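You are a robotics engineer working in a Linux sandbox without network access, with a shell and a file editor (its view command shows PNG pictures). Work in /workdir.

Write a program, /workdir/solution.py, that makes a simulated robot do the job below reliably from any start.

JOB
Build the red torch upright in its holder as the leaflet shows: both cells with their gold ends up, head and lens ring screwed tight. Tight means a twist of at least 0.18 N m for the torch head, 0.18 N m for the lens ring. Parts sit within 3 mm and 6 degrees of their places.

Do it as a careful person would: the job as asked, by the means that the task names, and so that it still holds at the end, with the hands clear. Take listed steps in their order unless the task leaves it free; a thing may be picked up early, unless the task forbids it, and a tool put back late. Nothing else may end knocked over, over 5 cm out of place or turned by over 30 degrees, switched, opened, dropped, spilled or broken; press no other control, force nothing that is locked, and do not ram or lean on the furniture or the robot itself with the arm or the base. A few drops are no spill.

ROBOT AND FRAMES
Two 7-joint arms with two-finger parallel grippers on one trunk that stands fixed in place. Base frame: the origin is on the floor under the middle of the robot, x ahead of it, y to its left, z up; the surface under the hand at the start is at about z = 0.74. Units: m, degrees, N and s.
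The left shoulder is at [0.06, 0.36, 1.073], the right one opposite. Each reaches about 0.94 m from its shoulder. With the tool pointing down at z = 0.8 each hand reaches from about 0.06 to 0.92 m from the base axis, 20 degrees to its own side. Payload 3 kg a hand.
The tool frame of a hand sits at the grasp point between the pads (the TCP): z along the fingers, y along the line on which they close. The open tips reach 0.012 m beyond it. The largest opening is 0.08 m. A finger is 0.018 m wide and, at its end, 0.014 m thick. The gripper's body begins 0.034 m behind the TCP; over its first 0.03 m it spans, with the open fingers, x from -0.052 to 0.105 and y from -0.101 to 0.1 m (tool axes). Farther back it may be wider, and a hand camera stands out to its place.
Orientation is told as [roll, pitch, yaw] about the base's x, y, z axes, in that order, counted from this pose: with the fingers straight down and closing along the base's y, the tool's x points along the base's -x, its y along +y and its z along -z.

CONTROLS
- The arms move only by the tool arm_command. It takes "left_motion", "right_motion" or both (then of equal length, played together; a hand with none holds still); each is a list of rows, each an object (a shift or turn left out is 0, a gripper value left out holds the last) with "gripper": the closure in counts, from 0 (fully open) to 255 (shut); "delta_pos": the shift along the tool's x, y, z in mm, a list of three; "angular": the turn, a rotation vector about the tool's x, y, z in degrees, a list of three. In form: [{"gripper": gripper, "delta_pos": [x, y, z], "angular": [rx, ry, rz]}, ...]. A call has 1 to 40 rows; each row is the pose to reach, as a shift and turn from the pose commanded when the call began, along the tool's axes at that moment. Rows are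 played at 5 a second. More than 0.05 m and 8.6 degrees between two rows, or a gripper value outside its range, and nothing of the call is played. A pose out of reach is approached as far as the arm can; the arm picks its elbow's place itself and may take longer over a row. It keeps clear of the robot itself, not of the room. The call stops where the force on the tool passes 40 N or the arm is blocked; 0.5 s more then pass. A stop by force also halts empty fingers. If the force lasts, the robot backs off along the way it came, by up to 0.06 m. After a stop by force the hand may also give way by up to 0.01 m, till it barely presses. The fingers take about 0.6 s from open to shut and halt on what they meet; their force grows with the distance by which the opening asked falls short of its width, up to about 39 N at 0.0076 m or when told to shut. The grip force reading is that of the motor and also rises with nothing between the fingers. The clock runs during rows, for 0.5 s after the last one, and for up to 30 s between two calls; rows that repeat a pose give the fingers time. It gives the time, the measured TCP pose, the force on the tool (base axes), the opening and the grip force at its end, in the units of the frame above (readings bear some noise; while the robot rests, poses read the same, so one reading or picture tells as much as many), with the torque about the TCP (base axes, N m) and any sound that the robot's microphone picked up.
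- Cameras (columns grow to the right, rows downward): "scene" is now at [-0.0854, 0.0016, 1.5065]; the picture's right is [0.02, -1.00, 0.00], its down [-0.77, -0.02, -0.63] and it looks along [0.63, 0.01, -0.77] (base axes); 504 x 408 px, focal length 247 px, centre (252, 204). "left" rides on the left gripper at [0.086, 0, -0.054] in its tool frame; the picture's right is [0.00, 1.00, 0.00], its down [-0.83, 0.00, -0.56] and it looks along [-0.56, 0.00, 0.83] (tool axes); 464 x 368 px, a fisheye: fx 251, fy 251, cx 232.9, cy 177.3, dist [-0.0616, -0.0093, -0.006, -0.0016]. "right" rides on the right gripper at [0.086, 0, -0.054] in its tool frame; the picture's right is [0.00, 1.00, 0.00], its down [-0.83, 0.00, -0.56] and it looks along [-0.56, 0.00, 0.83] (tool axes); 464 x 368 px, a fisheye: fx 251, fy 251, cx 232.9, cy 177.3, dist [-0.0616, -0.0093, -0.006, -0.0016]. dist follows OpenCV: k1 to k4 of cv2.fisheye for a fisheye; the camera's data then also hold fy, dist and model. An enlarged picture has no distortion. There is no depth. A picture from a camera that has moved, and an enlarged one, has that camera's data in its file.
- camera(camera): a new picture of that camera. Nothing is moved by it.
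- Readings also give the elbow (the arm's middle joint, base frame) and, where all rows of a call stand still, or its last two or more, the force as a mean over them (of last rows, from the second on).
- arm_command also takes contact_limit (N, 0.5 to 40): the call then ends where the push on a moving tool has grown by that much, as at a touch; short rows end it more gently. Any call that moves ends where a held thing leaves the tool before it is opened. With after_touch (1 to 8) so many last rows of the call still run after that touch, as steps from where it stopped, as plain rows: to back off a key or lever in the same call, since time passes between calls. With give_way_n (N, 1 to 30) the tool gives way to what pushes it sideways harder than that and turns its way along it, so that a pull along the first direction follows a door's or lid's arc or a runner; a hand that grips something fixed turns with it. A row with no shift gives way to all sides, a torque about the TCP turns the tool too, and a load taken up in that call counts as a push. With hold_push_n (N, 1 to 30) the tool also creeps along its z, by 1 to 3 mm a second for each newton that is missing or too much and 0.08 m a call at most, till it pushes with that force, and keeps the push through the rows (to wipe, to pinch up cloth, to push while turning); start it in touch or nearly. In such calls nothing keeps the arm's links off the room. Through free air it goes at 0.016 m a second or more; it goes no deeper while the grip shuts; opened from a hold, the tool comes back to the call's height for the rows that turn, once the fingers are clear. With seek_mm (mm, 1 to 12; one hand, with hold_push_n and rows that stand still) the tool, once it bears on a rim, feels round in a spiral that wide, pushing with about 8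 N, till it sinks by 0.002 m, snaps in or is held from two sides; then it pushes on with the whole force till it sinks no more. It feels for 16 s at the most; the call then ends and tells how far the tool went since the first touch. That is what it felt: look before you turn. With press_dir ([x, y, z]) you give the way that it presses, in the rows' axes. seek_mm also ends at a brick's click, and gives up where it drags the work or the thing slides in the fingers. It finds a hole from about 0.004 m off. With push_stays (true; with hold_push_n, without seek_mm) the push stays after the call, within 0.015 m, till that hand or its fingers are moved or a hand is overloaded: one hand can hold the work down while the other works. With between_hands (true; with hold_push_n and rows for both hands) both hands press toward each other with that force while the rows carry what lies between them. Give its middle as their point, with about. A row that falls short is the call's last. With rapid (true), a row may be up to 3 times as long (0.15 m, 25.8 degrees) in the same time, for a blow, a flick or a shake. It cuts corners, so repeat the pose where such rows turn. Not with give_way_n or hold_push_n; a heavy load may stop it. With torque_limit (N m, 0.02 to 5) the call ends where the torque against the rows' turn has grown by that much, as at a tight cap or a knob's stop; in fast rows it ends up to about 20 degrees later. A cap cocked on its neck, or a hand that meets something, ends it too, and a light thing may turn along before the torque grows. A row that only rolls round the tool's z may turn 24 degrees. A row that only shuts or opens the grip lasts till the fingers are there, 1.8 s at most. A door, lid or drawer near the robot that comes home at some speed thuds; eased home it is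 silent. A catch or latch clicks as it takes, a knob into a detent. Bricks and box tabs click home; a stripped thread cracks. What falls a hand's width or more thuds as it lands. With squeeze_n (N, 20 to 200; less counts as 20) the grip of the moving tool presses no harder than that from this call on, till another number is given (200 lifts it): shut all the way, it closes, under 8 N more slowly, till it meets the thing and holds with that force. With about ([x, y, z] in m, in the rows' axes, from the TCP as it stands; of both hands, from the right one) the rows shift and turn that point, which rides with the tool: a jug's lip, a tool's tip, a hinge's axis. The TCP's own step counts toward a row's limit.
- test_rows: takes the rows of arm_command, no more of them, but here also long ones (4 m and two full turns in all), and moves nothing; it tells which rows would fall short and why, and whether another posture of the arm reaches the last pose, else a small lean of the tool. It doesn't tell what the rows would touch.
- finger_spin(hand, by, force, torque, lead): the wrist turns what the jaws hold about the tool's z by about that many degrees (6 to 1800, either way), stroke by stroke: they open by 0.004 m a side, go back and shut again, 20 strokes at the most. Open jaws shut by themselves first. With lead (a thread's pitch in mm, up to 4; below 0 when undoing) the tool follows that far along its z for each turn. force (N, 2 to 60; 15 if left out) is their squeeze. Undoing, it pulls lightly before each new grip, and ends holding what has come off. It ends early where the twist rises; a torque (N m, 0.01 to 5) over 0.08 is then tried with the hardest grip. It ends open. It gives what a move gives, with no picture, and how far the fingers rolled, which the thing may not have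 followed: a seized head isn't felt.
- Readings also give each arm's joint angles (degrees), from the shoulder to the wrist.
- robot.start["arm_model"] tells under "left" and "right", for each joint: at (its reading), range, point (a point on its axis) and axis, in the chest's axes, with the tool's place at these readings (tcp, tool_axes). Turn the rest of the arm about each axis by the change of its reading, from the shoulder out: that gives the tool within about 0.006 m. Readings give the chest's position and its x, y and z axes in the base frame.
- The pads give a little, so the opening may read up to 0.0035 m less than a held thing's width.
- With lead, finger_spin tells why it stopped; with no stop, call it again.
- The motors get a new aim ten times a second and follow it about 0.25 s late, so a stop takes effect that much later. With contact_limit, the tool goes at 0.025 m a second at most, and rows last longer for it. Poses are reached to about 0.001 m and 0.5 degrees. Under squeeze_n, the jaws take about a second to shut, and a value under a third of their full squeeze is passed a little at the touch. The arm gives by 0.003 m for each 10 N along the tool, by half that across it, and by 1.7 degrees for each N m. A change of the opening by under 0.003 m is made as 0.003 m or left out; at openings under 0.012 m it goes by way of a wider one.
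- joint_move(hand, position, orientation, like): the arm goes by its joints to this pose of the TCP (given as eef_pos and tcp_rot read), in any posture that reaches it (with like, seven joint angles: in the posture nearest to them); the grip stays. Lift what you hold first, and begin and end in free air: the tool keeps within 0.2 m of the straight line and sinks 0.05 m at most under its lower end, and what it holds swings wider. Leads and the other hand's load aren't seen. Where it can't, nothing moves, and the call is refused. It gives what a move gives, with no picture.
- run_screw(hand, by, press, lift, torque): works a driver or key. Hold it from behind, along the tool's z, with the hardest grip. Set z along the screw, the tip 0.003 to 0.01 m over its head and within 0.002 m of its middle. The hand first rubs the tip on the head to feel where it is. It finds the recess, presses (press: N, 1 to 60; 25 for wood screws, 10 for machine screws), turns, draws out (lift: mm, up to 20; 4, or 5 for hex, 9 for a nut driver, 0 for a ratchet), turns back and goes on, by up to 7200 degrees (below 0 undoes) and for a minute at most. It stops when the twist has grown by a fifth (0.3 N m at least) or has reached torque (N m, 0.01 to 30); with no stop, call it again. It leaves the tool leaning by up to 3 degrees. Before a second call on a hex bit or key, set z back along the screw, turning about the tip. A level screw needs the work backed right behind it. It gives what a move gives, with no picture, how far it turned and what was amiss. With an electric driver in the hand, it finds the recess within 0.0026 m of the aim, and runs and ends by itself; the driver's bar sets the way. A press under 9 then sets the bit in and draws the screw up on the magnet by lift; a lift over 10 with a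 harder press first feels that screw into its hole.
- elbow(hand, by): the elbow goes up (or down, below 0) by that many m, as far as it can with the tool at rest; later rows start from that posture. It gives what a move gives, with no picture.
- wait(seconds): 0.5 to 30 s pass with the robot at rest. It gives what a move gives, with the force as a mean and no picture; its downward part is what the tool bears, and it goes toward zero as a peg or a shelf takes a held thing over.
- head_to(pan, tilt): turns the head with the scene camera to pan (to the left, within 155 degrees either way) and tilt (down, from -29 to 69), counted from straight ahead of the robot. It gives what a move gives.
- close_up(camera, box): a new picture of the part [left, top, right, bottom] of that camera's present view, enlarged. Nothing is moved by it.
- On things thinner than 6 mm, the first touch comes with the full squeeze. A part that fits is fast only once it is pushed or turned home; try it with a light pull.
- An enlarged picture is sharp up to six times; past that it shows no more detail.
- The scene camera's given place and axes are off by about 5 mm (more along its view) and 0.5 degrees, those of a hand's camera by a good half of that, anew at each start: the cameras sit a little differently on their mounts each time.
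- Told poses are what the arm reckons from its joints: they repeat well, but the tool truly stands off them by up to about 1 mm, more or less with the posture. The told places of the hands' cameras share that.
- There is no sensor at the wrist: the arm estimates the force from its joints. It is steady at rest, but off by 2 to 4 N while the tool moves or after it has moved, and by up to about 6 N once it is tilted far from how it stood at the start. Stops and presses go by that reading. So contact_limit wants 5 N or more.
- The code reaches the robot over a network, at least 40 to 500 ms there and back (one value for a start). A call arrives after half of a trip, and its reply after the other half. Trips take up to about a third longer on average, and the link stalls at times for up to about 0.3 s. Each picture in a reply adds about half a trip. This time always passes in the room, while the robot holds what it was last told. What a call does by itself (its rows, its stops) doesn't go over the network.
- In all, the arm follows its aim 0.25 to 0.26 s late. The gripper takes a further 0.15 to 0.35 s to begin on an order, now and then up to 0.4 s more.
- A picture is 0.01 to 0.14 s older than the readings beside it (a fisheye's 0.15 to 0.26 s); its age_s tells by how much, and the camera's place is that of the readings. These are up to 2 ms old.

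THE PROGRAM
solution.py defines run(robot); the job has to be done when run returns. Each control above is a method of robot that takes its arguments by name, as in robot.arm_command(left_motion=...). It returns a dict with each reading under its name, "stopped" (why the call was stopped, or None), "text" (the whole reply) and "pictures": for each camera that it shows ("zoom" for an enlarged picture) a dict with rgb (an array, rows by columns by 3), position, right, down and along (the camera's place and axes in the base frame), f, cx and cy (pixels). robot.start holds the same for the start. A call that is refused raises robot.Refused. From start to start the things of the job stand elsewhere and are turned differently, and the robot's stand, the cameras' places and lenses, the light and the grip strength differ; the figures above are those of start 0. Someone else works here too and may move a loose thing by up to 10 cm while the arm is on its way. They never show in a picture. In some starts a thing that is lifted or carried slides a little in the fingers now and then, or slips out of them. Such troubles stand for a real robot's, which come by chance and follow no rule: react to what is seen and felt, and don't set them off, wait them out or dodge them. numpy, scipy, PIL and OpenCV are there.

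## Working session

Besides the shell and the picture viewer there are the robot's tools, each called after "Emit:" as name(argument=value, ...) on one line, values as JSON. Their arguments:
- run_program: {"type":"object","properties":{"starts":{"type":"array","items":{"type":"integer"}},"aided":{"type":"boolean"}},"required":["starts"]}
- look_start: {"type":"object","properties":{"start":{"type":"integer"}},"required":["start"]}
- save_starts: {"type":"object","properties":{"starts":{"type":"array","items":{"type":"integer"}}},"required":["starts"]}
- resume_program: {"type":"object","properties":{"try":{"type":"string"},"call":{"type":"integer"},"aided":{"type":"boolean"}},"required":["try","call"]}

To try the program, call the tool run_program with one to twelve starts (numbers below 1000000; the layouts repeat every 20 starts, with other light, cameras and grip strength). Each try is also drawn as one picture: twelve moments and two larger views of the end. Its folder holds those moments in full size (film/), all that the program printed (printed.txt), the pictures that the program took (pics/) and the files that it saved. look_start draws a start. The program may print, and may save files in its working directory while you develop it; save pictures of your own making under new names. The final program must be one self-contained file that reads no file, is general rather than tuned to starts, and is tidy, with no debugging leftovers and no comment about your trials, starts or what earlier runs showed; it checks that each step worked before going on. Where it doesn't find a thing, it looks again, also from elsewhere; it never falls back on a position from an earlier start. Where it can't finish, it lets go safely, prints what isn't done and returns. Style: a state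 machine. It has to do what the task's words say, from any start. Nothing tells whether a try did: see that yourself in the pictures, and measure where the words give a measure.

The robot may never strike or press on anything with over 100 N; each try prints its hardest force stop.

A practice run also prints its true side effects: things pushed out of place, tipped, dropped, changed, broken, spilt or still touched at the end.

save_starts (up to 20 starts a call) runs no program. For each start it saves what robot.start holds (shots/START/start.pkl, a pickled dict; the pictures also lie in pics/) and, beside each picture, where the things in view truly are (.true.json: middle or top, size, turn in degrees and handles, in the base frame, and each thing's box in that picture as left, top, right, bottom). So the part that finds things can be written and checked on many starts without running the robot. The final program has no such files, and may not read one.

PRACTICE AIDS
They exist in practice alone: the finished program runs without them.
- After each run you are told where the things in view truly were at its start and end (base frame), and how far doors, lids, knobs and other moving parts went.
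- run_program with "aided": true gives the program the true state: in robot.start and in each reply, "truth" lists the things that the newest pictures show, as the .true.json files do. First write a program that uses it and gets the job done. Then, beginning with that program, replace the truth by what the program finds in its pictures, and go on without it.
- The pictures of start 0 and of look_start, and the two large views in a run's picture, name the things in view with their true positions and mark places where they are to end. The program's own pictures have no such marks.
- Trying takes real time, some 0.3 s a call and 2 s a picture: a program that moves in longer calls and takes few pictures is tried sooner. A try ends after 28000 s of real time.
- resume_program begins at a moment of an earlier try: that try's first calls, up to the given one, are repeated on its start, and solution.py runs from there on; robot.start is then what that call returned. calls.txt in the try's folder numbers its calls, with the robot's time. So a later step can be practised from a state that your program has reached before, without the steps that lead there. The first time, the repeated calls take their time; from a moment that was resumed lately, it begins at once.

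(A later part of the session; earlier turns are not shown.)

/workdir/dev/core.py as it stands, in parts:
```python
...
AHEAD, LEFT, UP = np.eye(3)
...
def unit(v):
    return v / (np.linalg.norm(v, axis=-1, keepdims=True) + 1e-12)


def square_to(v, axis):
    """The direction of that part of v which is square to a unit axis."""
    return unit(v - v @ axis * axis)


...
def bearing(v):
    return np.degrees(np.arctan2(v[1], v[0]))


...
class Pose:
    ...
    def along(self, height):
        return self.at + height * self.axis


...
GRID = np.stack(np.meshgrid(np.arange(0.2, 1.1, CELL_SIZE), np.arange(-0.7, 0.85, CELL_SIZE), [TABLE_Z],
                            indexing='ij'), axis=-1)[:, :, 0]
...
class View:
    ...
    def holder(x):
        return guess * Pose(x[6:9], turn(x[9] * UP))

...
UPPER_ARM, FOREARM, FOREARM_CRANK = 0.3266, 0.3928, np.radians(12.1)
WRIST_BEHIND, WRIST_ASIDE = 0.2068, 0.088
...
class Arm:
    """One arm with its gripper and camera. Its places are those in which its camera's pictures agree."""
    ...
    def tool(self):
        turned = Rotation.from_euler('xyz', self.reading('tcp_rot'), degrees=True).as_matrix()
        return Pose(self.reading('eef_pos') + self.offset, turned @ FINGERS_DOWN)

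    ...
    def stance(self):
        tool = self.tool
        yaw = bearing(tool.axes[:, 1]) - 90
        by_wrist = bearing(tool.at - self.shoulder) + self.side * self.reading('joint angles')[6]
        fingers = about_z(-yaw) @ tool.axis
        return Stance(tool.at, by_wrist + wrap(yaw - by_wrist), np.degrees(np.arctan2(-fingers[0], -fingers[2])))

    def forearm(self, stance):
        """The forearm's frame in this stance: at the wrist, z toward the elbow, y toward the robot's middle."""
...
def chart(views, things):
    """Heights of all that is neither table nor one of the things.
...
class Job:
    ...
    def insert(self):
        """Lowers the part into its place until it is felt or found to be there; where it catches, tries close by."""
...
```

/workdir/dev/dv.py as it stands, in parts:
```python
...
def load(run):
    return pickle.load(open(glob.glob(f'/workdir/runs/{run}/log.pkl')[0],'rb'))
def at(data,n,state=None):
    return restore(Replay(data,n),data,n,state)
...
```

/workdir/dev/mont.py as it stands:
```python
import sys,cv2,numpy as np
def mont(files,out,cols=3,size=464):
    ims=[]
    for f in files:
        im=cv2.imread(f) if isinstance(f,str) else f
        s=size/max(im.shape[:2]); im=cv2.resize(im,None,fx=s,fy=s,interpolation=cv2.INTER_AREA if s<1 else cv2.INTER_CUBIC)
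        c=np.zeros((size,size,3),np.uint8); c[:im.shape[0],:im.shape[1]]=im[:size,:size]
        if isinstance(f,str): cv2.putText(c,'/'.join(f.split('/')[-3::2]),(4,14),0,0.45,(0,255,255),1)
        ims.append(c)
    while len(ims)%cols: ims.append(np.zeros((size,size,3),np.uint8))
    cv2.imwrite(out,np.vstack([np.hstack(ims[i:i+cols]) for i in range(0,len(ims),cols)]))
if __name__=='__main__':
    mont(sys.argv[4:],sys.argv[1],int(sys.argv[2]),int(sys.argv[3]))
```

```bash
cd /workdir && grep -n -B3 -A8 "leant" runs/023_start39/dbg.txt | cut -c1-300 | head -24; grep -n "SEARCH->PLAN" runs/023_start34/dbg.txt | tail -3 | cut -c1-200; cat dev/dv.py; cat dev/t_why.py
```

```text
74-205 461s PLAN->APPROACH lamp insert left at [0.7378 0.2247 0.759 ] yaw -81 tilt 0 clear 26 spare 82
75-209 469s APPROACH->GRASP  share 0.97 moved 1.1 lean 0
76-213 477s GRASP->CARRY gap 0.0295 held [ 0.9 -0.1 18.9] ax [-0.3  0. ] share 0.94
77:   [215 485s arm_command] the left forearm leant on something, up to 10 N | stopped in row 3 (left hand): the arm was blocked (forearm on something outside); the commanded pose is now the measured one p[0.5843, 0.2653, 0.8285] F[-2.9, -1.0, 4.0]
78:   [216 487s arm_command] the left forearm leant on something, up to 33 N | hardest press of base, trunk or arm so far: 32 N | stopped in row 5 (left hand): the arm was blocked; the commanded pose is now the measured one p[0.5834, 0.2636, 0.819] F[-4.8, 0.3, 3.8]
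79:   [217 488s arm_command] the left forearm leant on something, up to 29 N | hardest press of base, trunk or arm so far: 32 N p[0.5849, 0.2647, 0.8194] F[-3.7, -0.5, 2.6]
80:   [218 490s arm_command] the left forearm leant on something, up to 32 N | hardest press of base, trunk or arm so far: 32 N | stopped in row 2 (left hand): the arm was blocked; the commanded pose is now the measured one p[0.5839, 0.2632, 0.8202] F[-3.0, 0.5, 2.0]
81-DROP lamp insert skew 60
82:   [219 491s arm_command] the left forearm leant on something, up to 16 N | hardest press of base, trunk or arm so far: 32 N | stopped in row 2 (left hand): the arm was blocked; the commanded pose is now the measured one p[0.5841, 0.2632, 0.8217] F[-3.9, -1.3, 1.8]
83-   [220 492s wait] hardest press of base, trunk or arm so far: 32 N p[0.5841, 0.2631, 0.8217] F[-3.8, -1.3, 1.8]
84-   [223 502s arm_command] hardest press of base, trunk or arm so far: 32 N p[0.6603, 0.2304, 1.0309] F[-3.0, -0.6, 1.4]
85-   [224 503s wait] hardest press of base, trunk or arm so far: 32 N p[0.6602, 0.2304, 1.0308] F[-2.5, -1.0, 1.2]
86-   [227 508s arm_command] heard: thud, thud, thud | hardest press of base, trunk or arm so far: 32 N p[0.5496, 0.2312, 1.03] F[-2.1, -1.7, 1.7]
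87-   [228 510s wait] hardest press of base, trunk or arm so far: 32 N p[0.5497, 0.2311, 1.03] F[-1.7, -0.6, 1.6]
88-   [230 514s arm_command] hardest press of base, trunk or arm so far: 32 N p[0.5998, 0.3395, 1.0804] F[-4.0, 0.0, 0.7]
89-   [231 515s arm_command] hardest press of base, trunk or arm so far: 32 N p[0.6612, -0.2378, 1.028] F[1.0, 1.0, 2.2]
90-   [232 517s wait] hardest press of base, trunk or arm so far: 32 N p[0.6613, -0.2377, 1.0279] F[0.2, 0.0, 0.0]
110:323 727s SEARCH->PLAN  <mirror cup [ 0.531 -0.124  0.758] 0 0.96>
125:355 789s SEARCH->PLAN  to [ 0.556 -0.065  0.798] yaw -59 tilt 88 lean 88 <lens ring [ 0.57  -0.072  0.749] 180 0.87>
139:369 816s SEARCH->PLAN  <lens ring [ 0.577 -0.076  0.749] 180 0.89>
import sys; sys.path.insert(0,'/workdir/dev')
from core import *
import core,pickle,time,glob,json
from mont import mont
np.set_printoptions(precision=4,suppress=True,linewidth=200)
def show(v,edges=None,pose=None,reach=3,s=2,text=''):
    im=cv2.resize(np.clip(v.image*130,0,255).astype(np.uint8)[...,::-1],None,fx=s,fy=s,interpolation=cv2.INTER_CUBIC)
    im[cv2.resize(cv2.Canny(v.hidden*255,50,100),None,fx=s,fy=s,interpolation=cv2.INTER_NEAREST)>0]=(255,128,0)
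    if edges is not None:
        q,n,ok=find_edges(v,edges,pose,reach)
        for p,qq,o in zip(v.project(pose(edges.points)),q,ok):
            cv2.circle(im,tuple(int(x) for x in np.clip((p+.5)*s*4,-1e5,1e5)),6,(0,255,0) if o else (255,0,255),-1,cv2.LINE_AA,2)
    cv2.putText(im,text,(6,26),0,0.9,(0,255,255),2)
    return im
class Diverged(Exception): pass
class Replay:
    class Refused(Exception): pass
    def __init__(s,data,n=0): s.start=data['start']; s.rec=[r for r in data['rec'] if r[0]>n]
    def __getattr__(s,name):
        def g(**kw):
            if not s.rec or s.rec[0][1]!=name: raise Diverged(f'{name} {str(kw)[:100]} vs {s.rec and s.rec[0][:2]}')
            return s.rec.pop(0)[3]
        return g
def load(run):
    return pickle.load(open(glob.glob(f'/workdir/runs/{run}/log.pkl')[0],'rb'))
def at(data,n,state=None):
    return restore(Replay(data,n),data,n,state)
def fresh(data):
    j=Job(Spy(Replay(data))); core.CTX['job']=j; return j
def vw(l):
    v=View(l['pic'],l['mount']); v.balance(l['colour']); r=l['reply']; h=l['hand']
    v.hidden=np.unpackbits(l['hidden'])[:v.hidden.size].reshape(v.hidden.shape)
    v.tool=Pose((v.told*CAMERA.inverse()).at,Rotation.from_euler('xyz',r[h+'_tcp_rot'],degrees=True).as_matrix()@FINGERS_DOWN)
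    return v
"""Draws the room at a PLAN snapshot: python3 dev/t_why.py RUN N"""
import sys; sys.path.insert(0,'/workdir/dev')
from dv import *
d=load(sys.argv[1]); j,st=at(d,int(sys.argv[2]),'PLAN'); j.step=STEPS[j.index]
for t in j.loose: print(t.shape.name,t.middle.round(3),t.pose.lean,round(bearing(t.pose.axis)))
h=np.clip(j.chart,0,.3)/.3*255; im=cv2.cvtColor(h.astype(np.uint8),cv2.COLOR_GRAY2BGR); im[j.chart<0]=(80,0,0)
im[(j.room().space[0]==0)&(j.chart==0)]=(0,0,255)
cv2.imwrite('view/a.png',cv2.resize(im[::-1,::-1],None,fx=2,fy=2,interpolation=0))
for p in j.loose:
    if p.shape is j.shape: print([len(list(j.grasp_options(a,p))) for a in j.arms])
```

```bash
cd /workdir && cat > /tmp/t1.py <<'E'
import sys; sys.path.insert(0,'/workdir/dev')
from dv import *
for run,ns,h in (('023_start39',(214,215,216,217),'left'),('023_start34',(348,349,350,351),'right')):
    d=load(run)
    for n,name,kw,r in d['rec']:
        if n in ns: print(run,n,name,r[h+'_eef_pos'],r[h+'_tcp_rot'],r[h+'_joint angles'],r[h+'_elbow'])
    print([ (t['name'],np.round(t['centre'],3).tolist(),np.round(t.get('size',[0]),3).tolist()) for t in d['start']['truth']])
E
python3 /tmp/t1.py; ls runs/023_start39/film runs/023_start34/film
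```

```text
023_start39 214 arm_command [0.5918, 0.265, 0.8294] [0.2, 62.8, 72.0] [-32.8, 42.7, 29.1, 110.3, 39.0, 68.2, 39.2] [0.306, 0.4708, 1.2561]
023_start39 215 arm_command [0.5843, 0.2653, 0.8285] [0.0, 65.9, 78.8] [-35.9, 41.6, 30.5, 115.2, 46.1, 64.8, 36.8] [0.2979, 0.48, 1.2619]
023_start39 216 arm_command [0.5834, 0.2636, 0.819] [0.0, 65.9, 78.6] [-35.4, 42.9, 30.1, 114.7, 45.8, 64.3, 36.2] [0.3021, 0.481, 1.256]
023_start39 217 arm_command [0.5849, 0.2647, 0.8194] [-0.3, 65.7, 78.3] [-35.3, 42.9, 30.0, 114.4, 45.7, 64.4, 36.3] [0.3021, 0.481, 1.256]
[('torch barrel', [0.534, 0.118, 0.808], [0.04, 0.035, 0.136]), ('round cell', [0.605, 0.215, 0.765], [0.026, 0.026, 0.05]), ('round cell', [0.396, 0.061, 0.765], [0.026, 0.026, 0.05]), ('lamp insert', [0.737, 0.223, 0.75], [0.031, 0.031, 0.02]), ('mirror cup', [0.686, 0.008, 0.758], [0.047, 0.047, 0.036]), ('torch head', [0.678, 0.133, 0.765], [0.05, 0.05, 0.051]), ('lens ring', [0.492, -0.069, 0.749], [0.056, 0.056, 0.018]), ('lantern globe', [0.49, -0.375, 0.782], [0.058, 0.058, 0.085]), ('leaflet', [0.883, -0.05, 0.873], [0.42, 0.193, 0.265]), ('lantern hood', [0.64, -0.41, 0.763], [0.108, 0.108, 0.047])]
023_start34 348 arm_command [0.5559, -0.0646, 0.8103] [0.3, 87.6, -58.3] [-24.0, 66.4, 40.6, 96.7, 39.7, 76.3, 41.4] [0.3691, -0.4389, 1.1419]
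023_start34 349 arm_command [0.5585, -0.0608, 0.8029] [19.2, 87.7, -39.1] [-23.1, 68.0, 40.2, 94.7, 39.2, 76.8, 40.8] [0.372, -0.4351, 1.1329]
023_start34 350 arm_command [0.5584, -0.0601, 0.8023] [17.0, 87.9, -41.1] [-22.9, 68.3, 40.2, 94.3, 39.1, 77.1, 41.1] [0.373, -0.434, 1.1309]
023_start34 351 arm_command [0.5562, -0.0647, 0.8563] [-14.9, 87.9, -73.5] [-25.9, 60.8, 42.6, 100.4, 42.1, 77.3, 43.6] [0.3588, -0.443, 1.174]
[('torch barrel', [0.806, 0.21, 0.808], [0.04, 0.035, 0.136]), ('round cell', [0.543, 0.276, 0.765], [0.026, 0.026, 0.05]), ('round cell', [0.601, 0.111, 0.765], [0.026, 0.026, 0.05]), ('lamp insert', [0.696, 0.184, 0.75], [0.031, 0.031, 0.02]), ('mirror cup', [0.793, -0.022, 0.758], [0.047, 0.047, 0.036]), ('torch head', [0.621, -0.061, 0.765], [0.05, 0.05, 0.051]), ('lens ring', [0.748, -0.136, 0.749], [0.056, 0.056, 0.018]), ('lantern globe', [0.59, -0.325, 0.782], [0.058, 0.058, 0.085]), ('diffuser', [0.58, -0.43, 0.775], [0.036, 0.036, 0.07]), ('lantern hood', [0.74, -0.36, 0.763], [0.108, 0.108, 0.047]), ('thumb nut', [0.55, -0.52, 0.748], [0.026, 0.026, 0.017]), ('lantern base', [0.68, -0.55, 0.815], [0.108, 0.108, 0.151])]
runs/023_start34/film:
00_0s.png
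01_35s.png
02_70s.png
03_98s.png
04_141s.png
05_204s.png
06_262s.png
07_367s.png
08_457s.png
09_572s.png
10_866s.png
11_985s.png

runs/023_start39/film:
00_0s.png
01_36s.png
02_54s.png
03_81s.png
04_122s.png
05_155s.png
06_199s.png
07_241s.png
08_302s.png
09_380s.png
10_451s.png
11_534s.png
```

View /workdir/runs/023_start39/film.png

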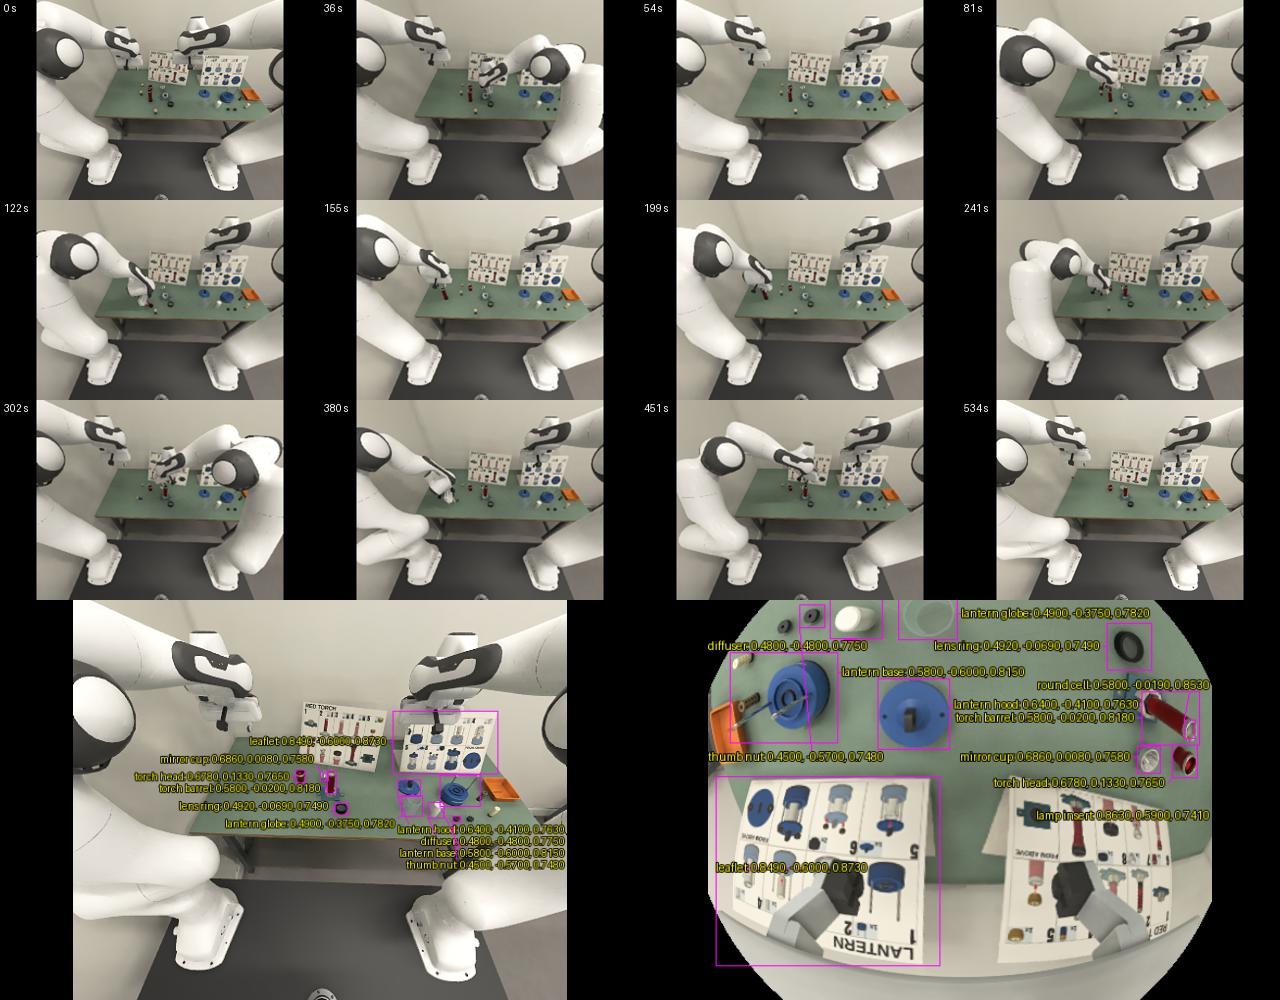

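```bash
cd /workdir && cat > /tmp/t2.py <<'E'
import sys; sys.path.insert(0,'/workdir/dev')
from dv import *
rows=[]
for f in sorted(glob.glob('runs/02[0-3]_*/log.pkl')+glob.glob('runs/01[6-9]_*/log.pkl')):
    d=pickle.load(open(f,'rb'))
    class R: start=d['start']
    arms={h:Arm(R,h) for h in('left','right')}
    for n,name,kw,r in d['rec']:
        if name!='arm_command': continue
        for h in arms:
            if h+'_motion' in kw:
                a=arms[h]; a.reply=r; st=a.stance; fa=a.forearm(st)
                el=np.array(r[h+'_elbow']); tool=st.pose
                w0=tool.along(-WRIST_BEHIND)
                back=unit(el-w0)
                for _ in range(4):
                    w=w0+WRIST_ASIDE*square_to(back,tool.axis); way=unit(a.shoulder-w)
                    e=unit(el-w); up=square_to(e,way); bend=np.arccos(e@way)+FOREARM_CRANK; back=np.cos(bend)*way+np.sin(bend)*up
                u0=square_to(UP,way); out=a.side*np.cross(u0,-way)
                sw=np.degrees(np.arctan2(up@out,up@u0))
                yaw=a.side*(st.yaw-bearing(st.at-a.shoulder))
                rows.append((a.side,sw,st.tilt,yaw,np.linalg.norm(w-fa.at),np.linalg.norm(w-a.shoulder),*st.at,*r[h+'_joint angles'],el[1]*a.side))
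rows=np.array(rows); np.save('/tmp/sw.npy',rows)
print(len(rows))
side=np.sin(np.radians(rows[:,2]))*np.sin(np.radians(rows[:,3]))
for lo,hi in zip([-1,-.7,-.5,-.3,-.1,.1,.3,.5,.7],[-.7,-.5,-.3,-.1,.1,.3,.5,.7,1.01]):
    m=(side>=lo)&(side<hi)
    if m.sum(): print(lo,hi,m.sum(),np.percentile(rows[m,1],[0,5,50,95,100]).round(0),(np.percentile(rows[m,4],[50,95,100])*1e3).round(0))
E
python3 /tmp/t2.py
```

```text
5210
-1 -0.7 228 [-77. -68.  -7.  13.  25.] [  5.  79. 107.]
-0.7 -0.5 37 [-20. -20.  -3.   8.   8.] [ 3. 19. 19.]
-0.5 -0.3 47 [-80. -75.  -8.   3.   5.] [  6. 103. 106.]
-0.3 -0.1 266 [-76. -32.   1.   4.  28.] [  2.  36. 103.]
-0.1 0.1 4104 [-82. -14.  -1.  11. 179.] [  6.  27. 176.]
0.1 0.3 181 [-73. -14.   3.  19.  25.] [  8.  98. 149.]
0.3 0.5 154 [-71. -15.  13.  35.  39.] [ 18. 109. 132.]
0.5 0.7 61 [-55.  -7.   4.  39.  42.] [ 6. 57. 62.]
0.7 1.01 132 [-10.  -8.  -0.  24.  40.] [ 3. 18. 28.]
```

```bash
cd /workdir && cat > /tmp/t2.py <<'E'
import sys; sys.path.insert(0,'/workdir/dev')
from dv import *
def swivel(a,r):
    h=a.hand; a.reply=r; st=a.stance; fa=a.forearm(st)
    el=np.array(r[h+'_elbow']); tool=st.pose
    w0=tool.along(-WRIST_BEHIND)
    back=unit(el-w0)
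    for _ in range(4):
        w=w0+WRIST_ASIDE*square_to(back,tool.axis); way=unit(a.shoulder-w)
        e=unit(el-w); up=square_to(e,way); bend=np.arccos(e@way)+FOREARM_CRANK; back=np.cos(bend)*way+np.sin(bend)*up
    u0=square_to(UP,way); out=np.cross(u0,way); out*=np.sign(out[1])*a.side
    return np.degrees(np.arctan2(up@out,up@u0)),st,np.linalg.norm(w-fa.at)
if __name__=='__main__':
  for f in sorted(glob.glob('runs/02[0-3]_*/log.pkl')+glob.glob('runs/01[6-9]_*/log.pkl')):
    d=pickle.load(open(f,'rb'))
    class R: start=d['start']
    arms={h:Arm(R,h) for h in('left','right')}
    out=[]
    for h in arms:
        s=[(n,)+swivel(arms[h],r) for n,name,kw,r in d['rec'] if name=='arm_command' and h+'_motion' in kw]
        lo=min(s,key=lambda x:x[1]); hi=max(s,key=lambda x:x[1])
        out.append(f'{h[0]} {lo[1]:.0f}@{lo[0]}(t{lo[2].tilt:.0f}) {hi[1]:.0f}@{hi[0]}(t{hi[2].tilt:.0f})')
    print(f[5:-8],*out)
E
python3 /tmp/t2.py
```

```text
017_start0 l -5@20(t0) 8@70(t-0) r -14@79(t-0) 24@13(t-0)
017_start1 l -12@41(t10) 21@13(t0) r -8@46(t10) 13@29(t0)
017_start3 l -8@49(t-0) 19@58(t0) r -21@89(t-20) 22@13(t-0)
017_start4 l -8@46(t10) 15@35(t1) r -6@51(t10) 12@43(t-0)
017_start6 l -8@20(t-0) 9@42(t-0) r -15@45(t10) 22@13(t-0)
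017_start8 l -14@94(t0) 24@91(t0) r -29@98(t10) 28@102(t10)
018_start1 l -13@83(t-10) 9@8(t0) r -9@67(t0) 7@21(t-0)
018_start10 l -11@14(t-0) 8@8(t-0) r -9@90(t10) 7@21(t0)
018_start11 l -5@14(t-0) 13@8(t0) r -11@100(t0) 8@21(t0)
018_start12 l -8@68(t0) 18@147(t0) r -5@27(t-0) 12@21(t0)
018_start13 l -6@27(t0) 13@21(t-0) r -10@14(t0) 9@8(t0)
018_start2 l -14@150(t-30) 8@30(t0) r -69@176(t0) 7@8(t-0)
018_start4 l -6@14(t-0) 11@8(t-0) r -8@27(t-0) 4@21(t0)
018_start5 l -5@62(t-0) 10@21(t-0) r -14@99(t0) 8@8(t0)
018_start6 l -8@27(t-0) 11@21(t-0) r -11@14(t0) 9@8(t0)
018_start7 l 0@4(t0) 2@1(t12) r -17@14(t0) 2@23(t0)
018_start8 l -4@27(t-0) 15@21(t-0) r -8@14(t-0) 8@8(t0)
018_start9 l -8@102(t10) 11@8(t0) r -8@73(t10) 5@21(t0)
019_start1 l -7@14(t0) 9@8(t-0) r -8@27(t-0) 11@60(t0)
019_start10 l -10@14(t-0) 8@5(t0) r -79@87(t61) 10@97(t0)
019_start11 l -6@14(t-0) 13@8(t0) r -15@82(t0) 179@110(t45)
019_start13 l -11@69(t70) 13@21(t-0) r -82@46(t31) 67@113(t81)
019_start2 l -6@39(t15) 5@21(t0) r -19@91(t0) 70@105(t63)
019_start4 l -6@14(t0) 11@8(t0) r -8@27(t-0) 12@53(t36)
019_start6 l -64@128(t64) 60@55(t86) r -11@14(t0) 77@41(t45)
019_start9 l -5@14(t0) 11@8(t0) r -32@132(t0) 77@106(t31)
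020_start12 l -9@40(t0) 19@164(t1) r -5@36(t-0) 11@30(t-0)
020_start7 l -5@35(t0) 13@29(t0) r -9@22(t0) 9@117(t0)
021_start0 l -14@76(t90) 27@131(t-10) r -11@184(t10) 8@16(t0)
021_start1 l -7@22(t-0) 10@172(t-27) r -11@138(t10) 7@29(t-0)
021_start10 l -9@22(t-0) 8@13(t0) r -9@101(t0) 7@29(t-0)
021_start14 l -10@52(t0) 13@187(t0) r -10@22(t0) 13@243(t-18)
021_start15 l -8@171(t70) 18@185(t-0) r -26@117(t0) 135@89(t21)
021_start16 l -19@76(t90) 13@47(t37) r -8@153(t10) 11@16(t0)
021_start17 l -5@35(t0) 15@46(t-30) r -9@22(t-0) 9@16(t-0)
021_start18 l -34@248(t40) 4@115(t-40) r -6@39(t0) 24@91(t-20)
021_start19 l -10@79(t37) 7@110(t-0) r -4@22(t-0) 9@16(t-0)
021_start3 l -11@85(t0) 16@78(t29) r -9@22(t-0) 7@16(t-0)
021_start4 l -7@131(t10) 10@16(t-0) r -7@135(t10) 5@29(t-0)
021_start9 l -22@155(t-20) 18@180(t0) r -5@205(t-0) 7@33(t-0)
022_start20 l -12@128(t64) 10@123(t-25) r -4@22(t-0) 12@16(t-0)
022_start21 l -6@80(t10) 11@16(t-0) r -13@48(t-0) 8@29(t0)
022_start22 l -30@196(t-0) 25@185(t-20) r -9@155(t35) 23@217(t0)
022_start23 l -9@79(t-0) 12@29(t-0) r -7@22(t0) 9@16(t-0)
022_start24 l -16@122(t45) 18@238(t-0) r -14@55(t-0) 13@189(t-24)
022_start25 l -3@36(t0) 10@30(t0) r -30@200(t-0) 7@17(t0)
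022_start26 l -7@35(t0) 42@117(t-35) r -13@96(t-10) 9@16(t-0)
022_start27 l -4@35(t0) 35@48(t-45) r -9@22(t0) 16@191(t-18)
022_start28 l -5@35(t-0) 17@92(t-16) r -15@125(t64) 21@181(t-20)
022_start29 l -6@157(t54) 29@151(t-35) r -80@278(t25) 5@29(t-0)
022_start30 l -7@22(t0) 12@16(t-0) r -23@80(t-20) 7@29(t0)
022_start31 l -27@62(t74) 9@16(t0) r -19@184(t-0) 21@205(t-35)
023_start32 l -22@375(t60) 29@323(t-25) r -3@46(t-0) 22@271(t-30)
023_start33 l -6@35(t0) 13@29(t-0) r -17@112(t60) 35@308(t-36)
023_start34 l -9@53(t0) 30@270(t-20) r -8@40(t-20) 40@350(t88)
023_start35 l -13@157(t-10) 20@217(t-0) r -5@35(t-0) 23@90(t-25)
023_start36 l -9@185(t-14) 29@123(t-25) r -7@226(t10) 12@16(t0)
023_start37 l -12@63(t80) 9@26(t0) r -37@187(t48) 19@261(t-0)
023_start38 l -9@22(t-0) 24@235(t1) r -50@480(t66) 39@141(t-36)
023_start39 l -15@64(t74) 27@210(t-0) r -7@22(t-0) 6@16(t0)
```

```bash
cd /workdir && cat > /tmp/t3.py <<'E'
import sys; sys.path.insert(0,'/workdir/dev'); sys.path.insert(0,'/tmp')
from dv import *
from t2 import swivel
res=[]
for f in sorted(glob.glob('runs/02[0-3]_*/log.pkl')+glob.glob('runs/01[6-9]_*/log.pkl')):
    d=pickle.load(open(f,'rb'))
    class R: start=d['start']
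    a=Arm(R,'left')
    try: j,_=at(d,[n for n,name,kw,r in d['rec']][-1])
    except Exception as e:
        j=None
    H=None
    for n,name,kw,r in d['rec']:
        for t in r.get('truth') or []:
            if t['name']=='lantern base': H=t['centre'][1]+0.58
        if H: break
    if H is None: continue
    s=[(r['left_elbow'][1]-H,n,r) for n,name,kw,r in d['rec'] if name=='arm_command' and 'left_motion' in kw]
    m=max(s,key=lambda x:x[0]); sw,st,_=swivel(a,m[2])
    res.append((round(m[0],3),f[5:-8],round(H,2),m[1],np.round(m[2]['left_elbow'],2).tolist(),round(sw),st.at.round(2).tolist(),round(st.yaw),round(st.tilt),any('forearm leant' in r['text'] for _,_,_,r in d['rec'] if 'text' in r)))
for r in sorted(res,reverse=True)[:22]: print(*r)
print(sorted({r[2] for r in res}))
E
python3 /tmp/t3.py
```

```text
0.501 023_start39 -0.02 216 [0.3, 0.48, 1.26] 20 [0.58, 0.26, 0.82] 79 66 True
0.494 022_start29 -0.07 151 [0.32, 0.42, 1.26] 29 [0.65, 0.21, 0.79] -65 -35 False
0.469 017_start3 -0.02 58 [-0.05, 0.45, 1.37] 19 [0.42, 0.37, 1.1] 0 0 False
0.462 023_start34 0.03 266 [0.28, 0.49, 1.28] 30 [0.62, 0.27, 0.83] -100 -20 False
0.459 022_start27 -0.07 49 [0.34, 0.39, 1.24] 34 [0.68, 0.05, 0.95] -117 -45 False
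0.456 023_start32 0.03 312 [0.34, 0.49, 1.2] 12 [0.58, 0.3, 0.8] 82 88 False
0.447 022_start28 -0.07 92 [0.32, 0.38, 1.27] 17 [0.69, 0.19, 0.84] -106 -16 False
0.446 022_start24 -0.07 126 [0.32, 0.38, 1.27] 12 [0.62, 0.2, 0.78] -106 -39 False
0.438 021_start16 0.03 63 [0.3, 0.47, 1.27] 11 [0.61, 0.48, 0.76] -168 -8 False
0.434 022_start31 -0.07 101 [0.14, 0.36, 1.39] 1 [0.6, 0.34, 1.08] 0 0 False
0.434 021_start18 -0.07 29 [0.13, 0.36, 1.39] 1 [0.6, 0.34, 1.08] 0 0 False
0.433 018_start10 -0.07 85 [0.13, 0.36, 1.39] 1 [0.6, 0.34, 1.08] 0 0 False
0.432 021_start4 -0.07 25 [0.13, 0.36, 1.39] 1 [0.6, 0.34, 1.08] 0 0 False
0.432 021_start10 -0.07 85 [0.13, 0.36, 1.39] 1 [0.6, 0.34, 1.08] 0 0 False
0.432 019_start4 -0.07 17 [0.13, 0.36, 1.39] 1 [0.6, 0.34, 1.08] 0 0 False
0.432 018_start4 -0.07 17 [0.13, 0.36, 1.39] 1 [0.6, 0.34, 1.08] 0 0 False
0.431 023_start38 -0.07 25 [0.13, 0.36, 1.39] 1 [0.6, 0.34, 1.08] 0 0 False
0.431 022_start30 -0.07 25 [0.13, 0.36, 1.39] 1 [0.6, 0.34, 1.08] 0 0 False
0.431 021_start9 -0.07 29 [0.13, 0.36, 1.39] 1 [0.6, 0.34, 1.08] 0 0 False
0.431 021_start15 -0.07 25 [0.13, 0.36, 1.39] 1 [0.6, 0.34, 1.08] 0 0 False
0.431 019_start9 -0.07 17 [0.13, 0.36, 1.39] 1 [0.6, 0.34, 1.08] 0 0 False
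0.431 019_start10 -0.07 17 [0.13, 0.36, 1.39] 1 [0.6, 0.34, 1.08] 0 0 False
[-0.07, -0.02, 0.03]
```

```bash
cd /workdir && cat dev/ed.py dev/mc.sh dev/t_mc.py && cat > /tmp/t4.py <<'E'
import sys; sys.path.insert(0,'/workdir/dev'); sys.path.insert(0,'/tmp')
from dv import *
def fore(self,stance,sway):
    tool, back = stance.pose, unit(self.shoulder + 0.4 * UP - stance.at)
    for _ in range(3):
        wrist = tool.along(-WRIST_BEHIND) + WRIST_ASIDE * square_to(back, tool.axis)
        way = self.shoulder - wrist; span = np.linalg.norm(way)
        cosine = (span ** 2 + FOREARM ** 2 - UPPER_ARM ** 2) / (2 * span * FOREARM)
        bend = np.arccos(min(cosine, 1)) + FOREARM_CRANK
        back = np.cos(bend) * way / span + np.sin(bend) * square_to(UP+sway*self.side*LEFT, way / span)
    return wrist+0.37*back
W=[];R_=[]
for f in sorted(glob.glob('runs/02[0-3]_*/log.pkl')):
    d=pickle.load(open(f,'rb'))
    j,_=at(d,60)
    if j.chart is None: continue
    W.append(round(GRID[0,np.flatnonzero(np.isinf(j.chart[0]))[0],1]-j.holder.at[1],3))
    a=j.arms[0]
    for n,name,kw,r in d['rec']:
        if name=='arm_command' and 'left_motion' in kw:
            a.reply=r; st=a.stance
            R_.append((abs(st.tilt),r['left_elbow'][1],j.holder.at[1],*[fore(a,st,s)[1] for s in (0,.3,.5)],st.tilt*np.sin(np.radians(st.yaw))))
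print(sorted(W))
R_=np.array(R_)
for lo,hi in((0,15),(15,35),(35,100)):
    m=(R_[:,0]>=lo)&(R_[:,0]<hi)&(R_[:,1]-R_[:,2]>0.38)
    print(lo,m.sum(),[np.percentile(R_[m,1]-R_[m,k],[0,50,90,100]).round(3).tolist() for k in(3,4,5)])
E
python3 /tmp/t4.py
```

```text
A,B,C,D,J=['/workdir/src/'+f for f in('a_model.py','b_vision.py','c_arm.py','d_room.py','e_job.py')]
def sub(f,a,b):
    s=open(f).read(); assert s.count(a)==1,(f,a,s.count(a)); open(f,'w').write(s.replace(a,b))
def between(f,a,b,new):
    s=open(f).read(); assert s.count(a)==1,(f,a,s.count(a)); i=s.index(a); j=s.index(b,i) if b else len(s); open(f,'w').write(s[:i]+new+s[j:])
export OMP_NUM_THREADS=1 OPENBLAS_NUM_THREADS=1; cd /workdir
[ -f dev/layouts.pkl ] || python3 dev/t_mc.py 0 0
timeout 560 python3 dev/t_mc.py $1 $2 > /tmp/mc1.txt 2>&1 & timeout 560 python3 dev/t_mc.py $2 $3 > /tmp/mc2.txt 2>&1; wait
cat /tmp/mc?.txt | awk '{print $2,$3}' | sort | uniq -c | tr '\n' ';'; echo; grep -h "BAD\|Error" /tmp/mc?.txt | cut -c1-170
"""Monte Carlo of the recovery planner: python3 dev/t_mc.py SEED N"""
import sys; sys.path.insert(0,'/workdir/dev')
from dv import *
import os
cv2.setNumThreads(1)
RUNS={**{s:'018' for s in(2,5,6,8,11,13)},**{s:'021' for s in(0,1,3,4,9,10,14,15,16,17,18,19)},7:'020',12:'020'}
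if not os.path.exists('dev/layouts.pkl'):
    L={}
    for s,r in RUNS.items():
        d=load(f'{r}_start{s}'); st={k:v for k,v in d['start'].items() if k!='truth'}
        st['pictures']={h:{k:(v if k!='rgb' else v[:2,:2]) for k,v in p.items()} for h,p in st['pictures'].items()}
        old=core._load(next(x for x in d['snap'] if x[1]=='PLAN')[2],None)
        if s==2: old['loose']=[t for t in old['loose'] if t.shape is not CUP]+[Thing(CUP,CUP.resting(np.array(t['centre']),0)) for t in d['start']['truth'] if 'cup' in t['name']]
        L[s]=st,core._dump(dict(chart=old['chart'].astype(np.float32),holder=old['holder'],loose=old['loose'],holders=[a.holder for a in old['arms']]))
    pickle.dump(L,open('dev/layouts.pkl','wb'))
L=pickle.load(open('dev/layouts.pkl','rb'))
core._say=lambda *a:None
Arm.stance=property(lambda a:a.fake)
def job(s):
    j=fresh(dict(start=L[s][0],rec=[])); o=core._load(L[s][1],None); j.chart,j.holder,j.loose=o['chart'],o['holder'],o['loose']
    for a,h in zip(j.arms,o['holders']): a.holder=h; a.fake=Stance(np.array([.6,.34*a.side,1.08]))
    j.use=lambda a:setattr(j,'arm',a); return j
def play(j,log,stop=None):
    """Runs PLAN until the part of the step can be carried"""
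    j.tries=0
    for k in range(7):
        if j.plan() is not State.APPROACH: log.append('NOROOM '+j.shape.name[:4]); return False
        a,p,g=j.arm,j.part,j.goal; log.append(f'{"*"*j.early}{p.shape.name[:4]}{p.pose.lean} {a.hand[0]}{a.side*(g.yaw-bearing(g.at-a.shoulder)):.0f}/{g.tilt:.0f}')
        if p.upright and not j.early: return True
        a.fake=g; j.held=p.held_in(g); log[-1]+=f's{p.skew(g):.0f}'*int(abs(p.skew(g))>1); j.loose=[t for t in j.loose if t is not p]
        s=j.best_setting(); log[-1]+=f'>{a.side*(s.yaw-bearing(s.at-a.shoulder)):.0f}/{s.tilt:.0f}' if s is not g else '>BACK'
        j.loose.append(Thing(p.shape,p.shape.settled(s.pose*j.held))); j.held=None; a.fake=s
    log.append('LOOP'); return False
def case(seed):
    rng=np.random.default_rng(seed); s=seed%20; index=int(rng.integers(7)); j=job(s)
    for i in range(index+1):
        j.index=i; log=[]
        if i<index and not any(np.linalg.norm(t.middle-j.holder.at)<.11 for t in j.loose):
            j.loose.remove(next(t for t in j.loose if t.shape is STEPS[i].shape)); continue
        assert play(j,log),(s,i,log); part=j.part; j.loose.remove(part)
    room=j.room(); sh=part.shape
    while True:
        u=rng.random(); lean=0 if u<.1 else rng.choice([r for r in sh.rests if (25<r<150)==(u<.78 or sh in(BARREL,LAMP)) and r])
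        t=Thing(sh,sh.resting(part.middle+np.r_[rng.normal(0,.035,2),0],int(lean),rng.uniform(0,360)))
        if room.clearance(t.hull)>0 and (j.chart[grid_index(t.hull)]==0).all(): break
    j.loose.append(t); return j,t,s,index
if __name__=='__main__':
    seeds=range(int(sys.argv[1]),int(sys.argv[2])) if sys.argv[1]!='s' else map(int,sys.argv[2:]); res=[]
    for seed in seeds:
        j,t,s,index=case(seed); log=[]; t0=time.time(); ok=play(j,log)
        print(seed,'ok ' if ok else 'BAD',len(log),f'L{s} i{index} rel{((t.middle-j.holder.at)[:2]*100).round()} {time.time()-t0:.0f}s',' | '.join(log),flush=True)Traceback (most recent call last):
  File "/tmp/t4.py", line 15, in <module>
    j,_=at(d,60)
        ~~^^^^^^
  File "/workdir/dev/dv.py", line 27, in at
    return restore(Replay(data,n),data,n,state)
  File "/workdir/dev/core.py", line 1706, in restore
    k=next(i for i,s in enumerate(data['snap']) if s[0]==n and state in(None,s[1]))
StopIteration
```

```bash
cd /workdir && sed -i "s/j,_=at(d,60)/j,_=at(d,next(s[0] for s in d['snap'] if s[1]=='PLAN'))/" /tmp/t4.py && python3 /tmp/t4.py
```

```text
[np.float64(0.601), np.float64(0.602), np.float64(0.603), np.float64(0.604), np.float64(0.604), np.float64(0.604), np.float64(0.605), np.float64(0.605), np.float64(0.605), np.float64(0.605), np.float64(0.605), np.float64(0.605), np.float64(0.607), np.float64(0.608), np.float64(0.609), np.float64(0.609), np.float64(0.609), np.float64(0.61), np.float64(0.611), np.float64(0.612), np.float64(0.613), np.float64(0.613), np.float64(0.614), np.float64(0.614), np.float64(0.615), np.float64(0.615), np.float64(0.615), np.float64(0.615), np.float64(0.617), np.float64(0.617), np.float64(0.621), np.float64(0.621), np.float64(0.621), np.float64(0.625)]
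0 135 [[-0.007, 0.019, 0.062, 0.112], [-0.099, -0.074, -0.039, 0.031], [-0.153, -0.129, -0.085, -0.012]]
15 55 [[-0.027, 0.077, 0.14, 0.171], [-0.117, -0.035, 0.035, 0.066], [-0.17, -0.097, -0.023, 0.003]]
35 79 [[-0.053, 0.017, 0.077, 0.138], [-0.12, -0.07, -0.008, 0.061], [-0.162, -0.123, -0.055, 0.023]]
```

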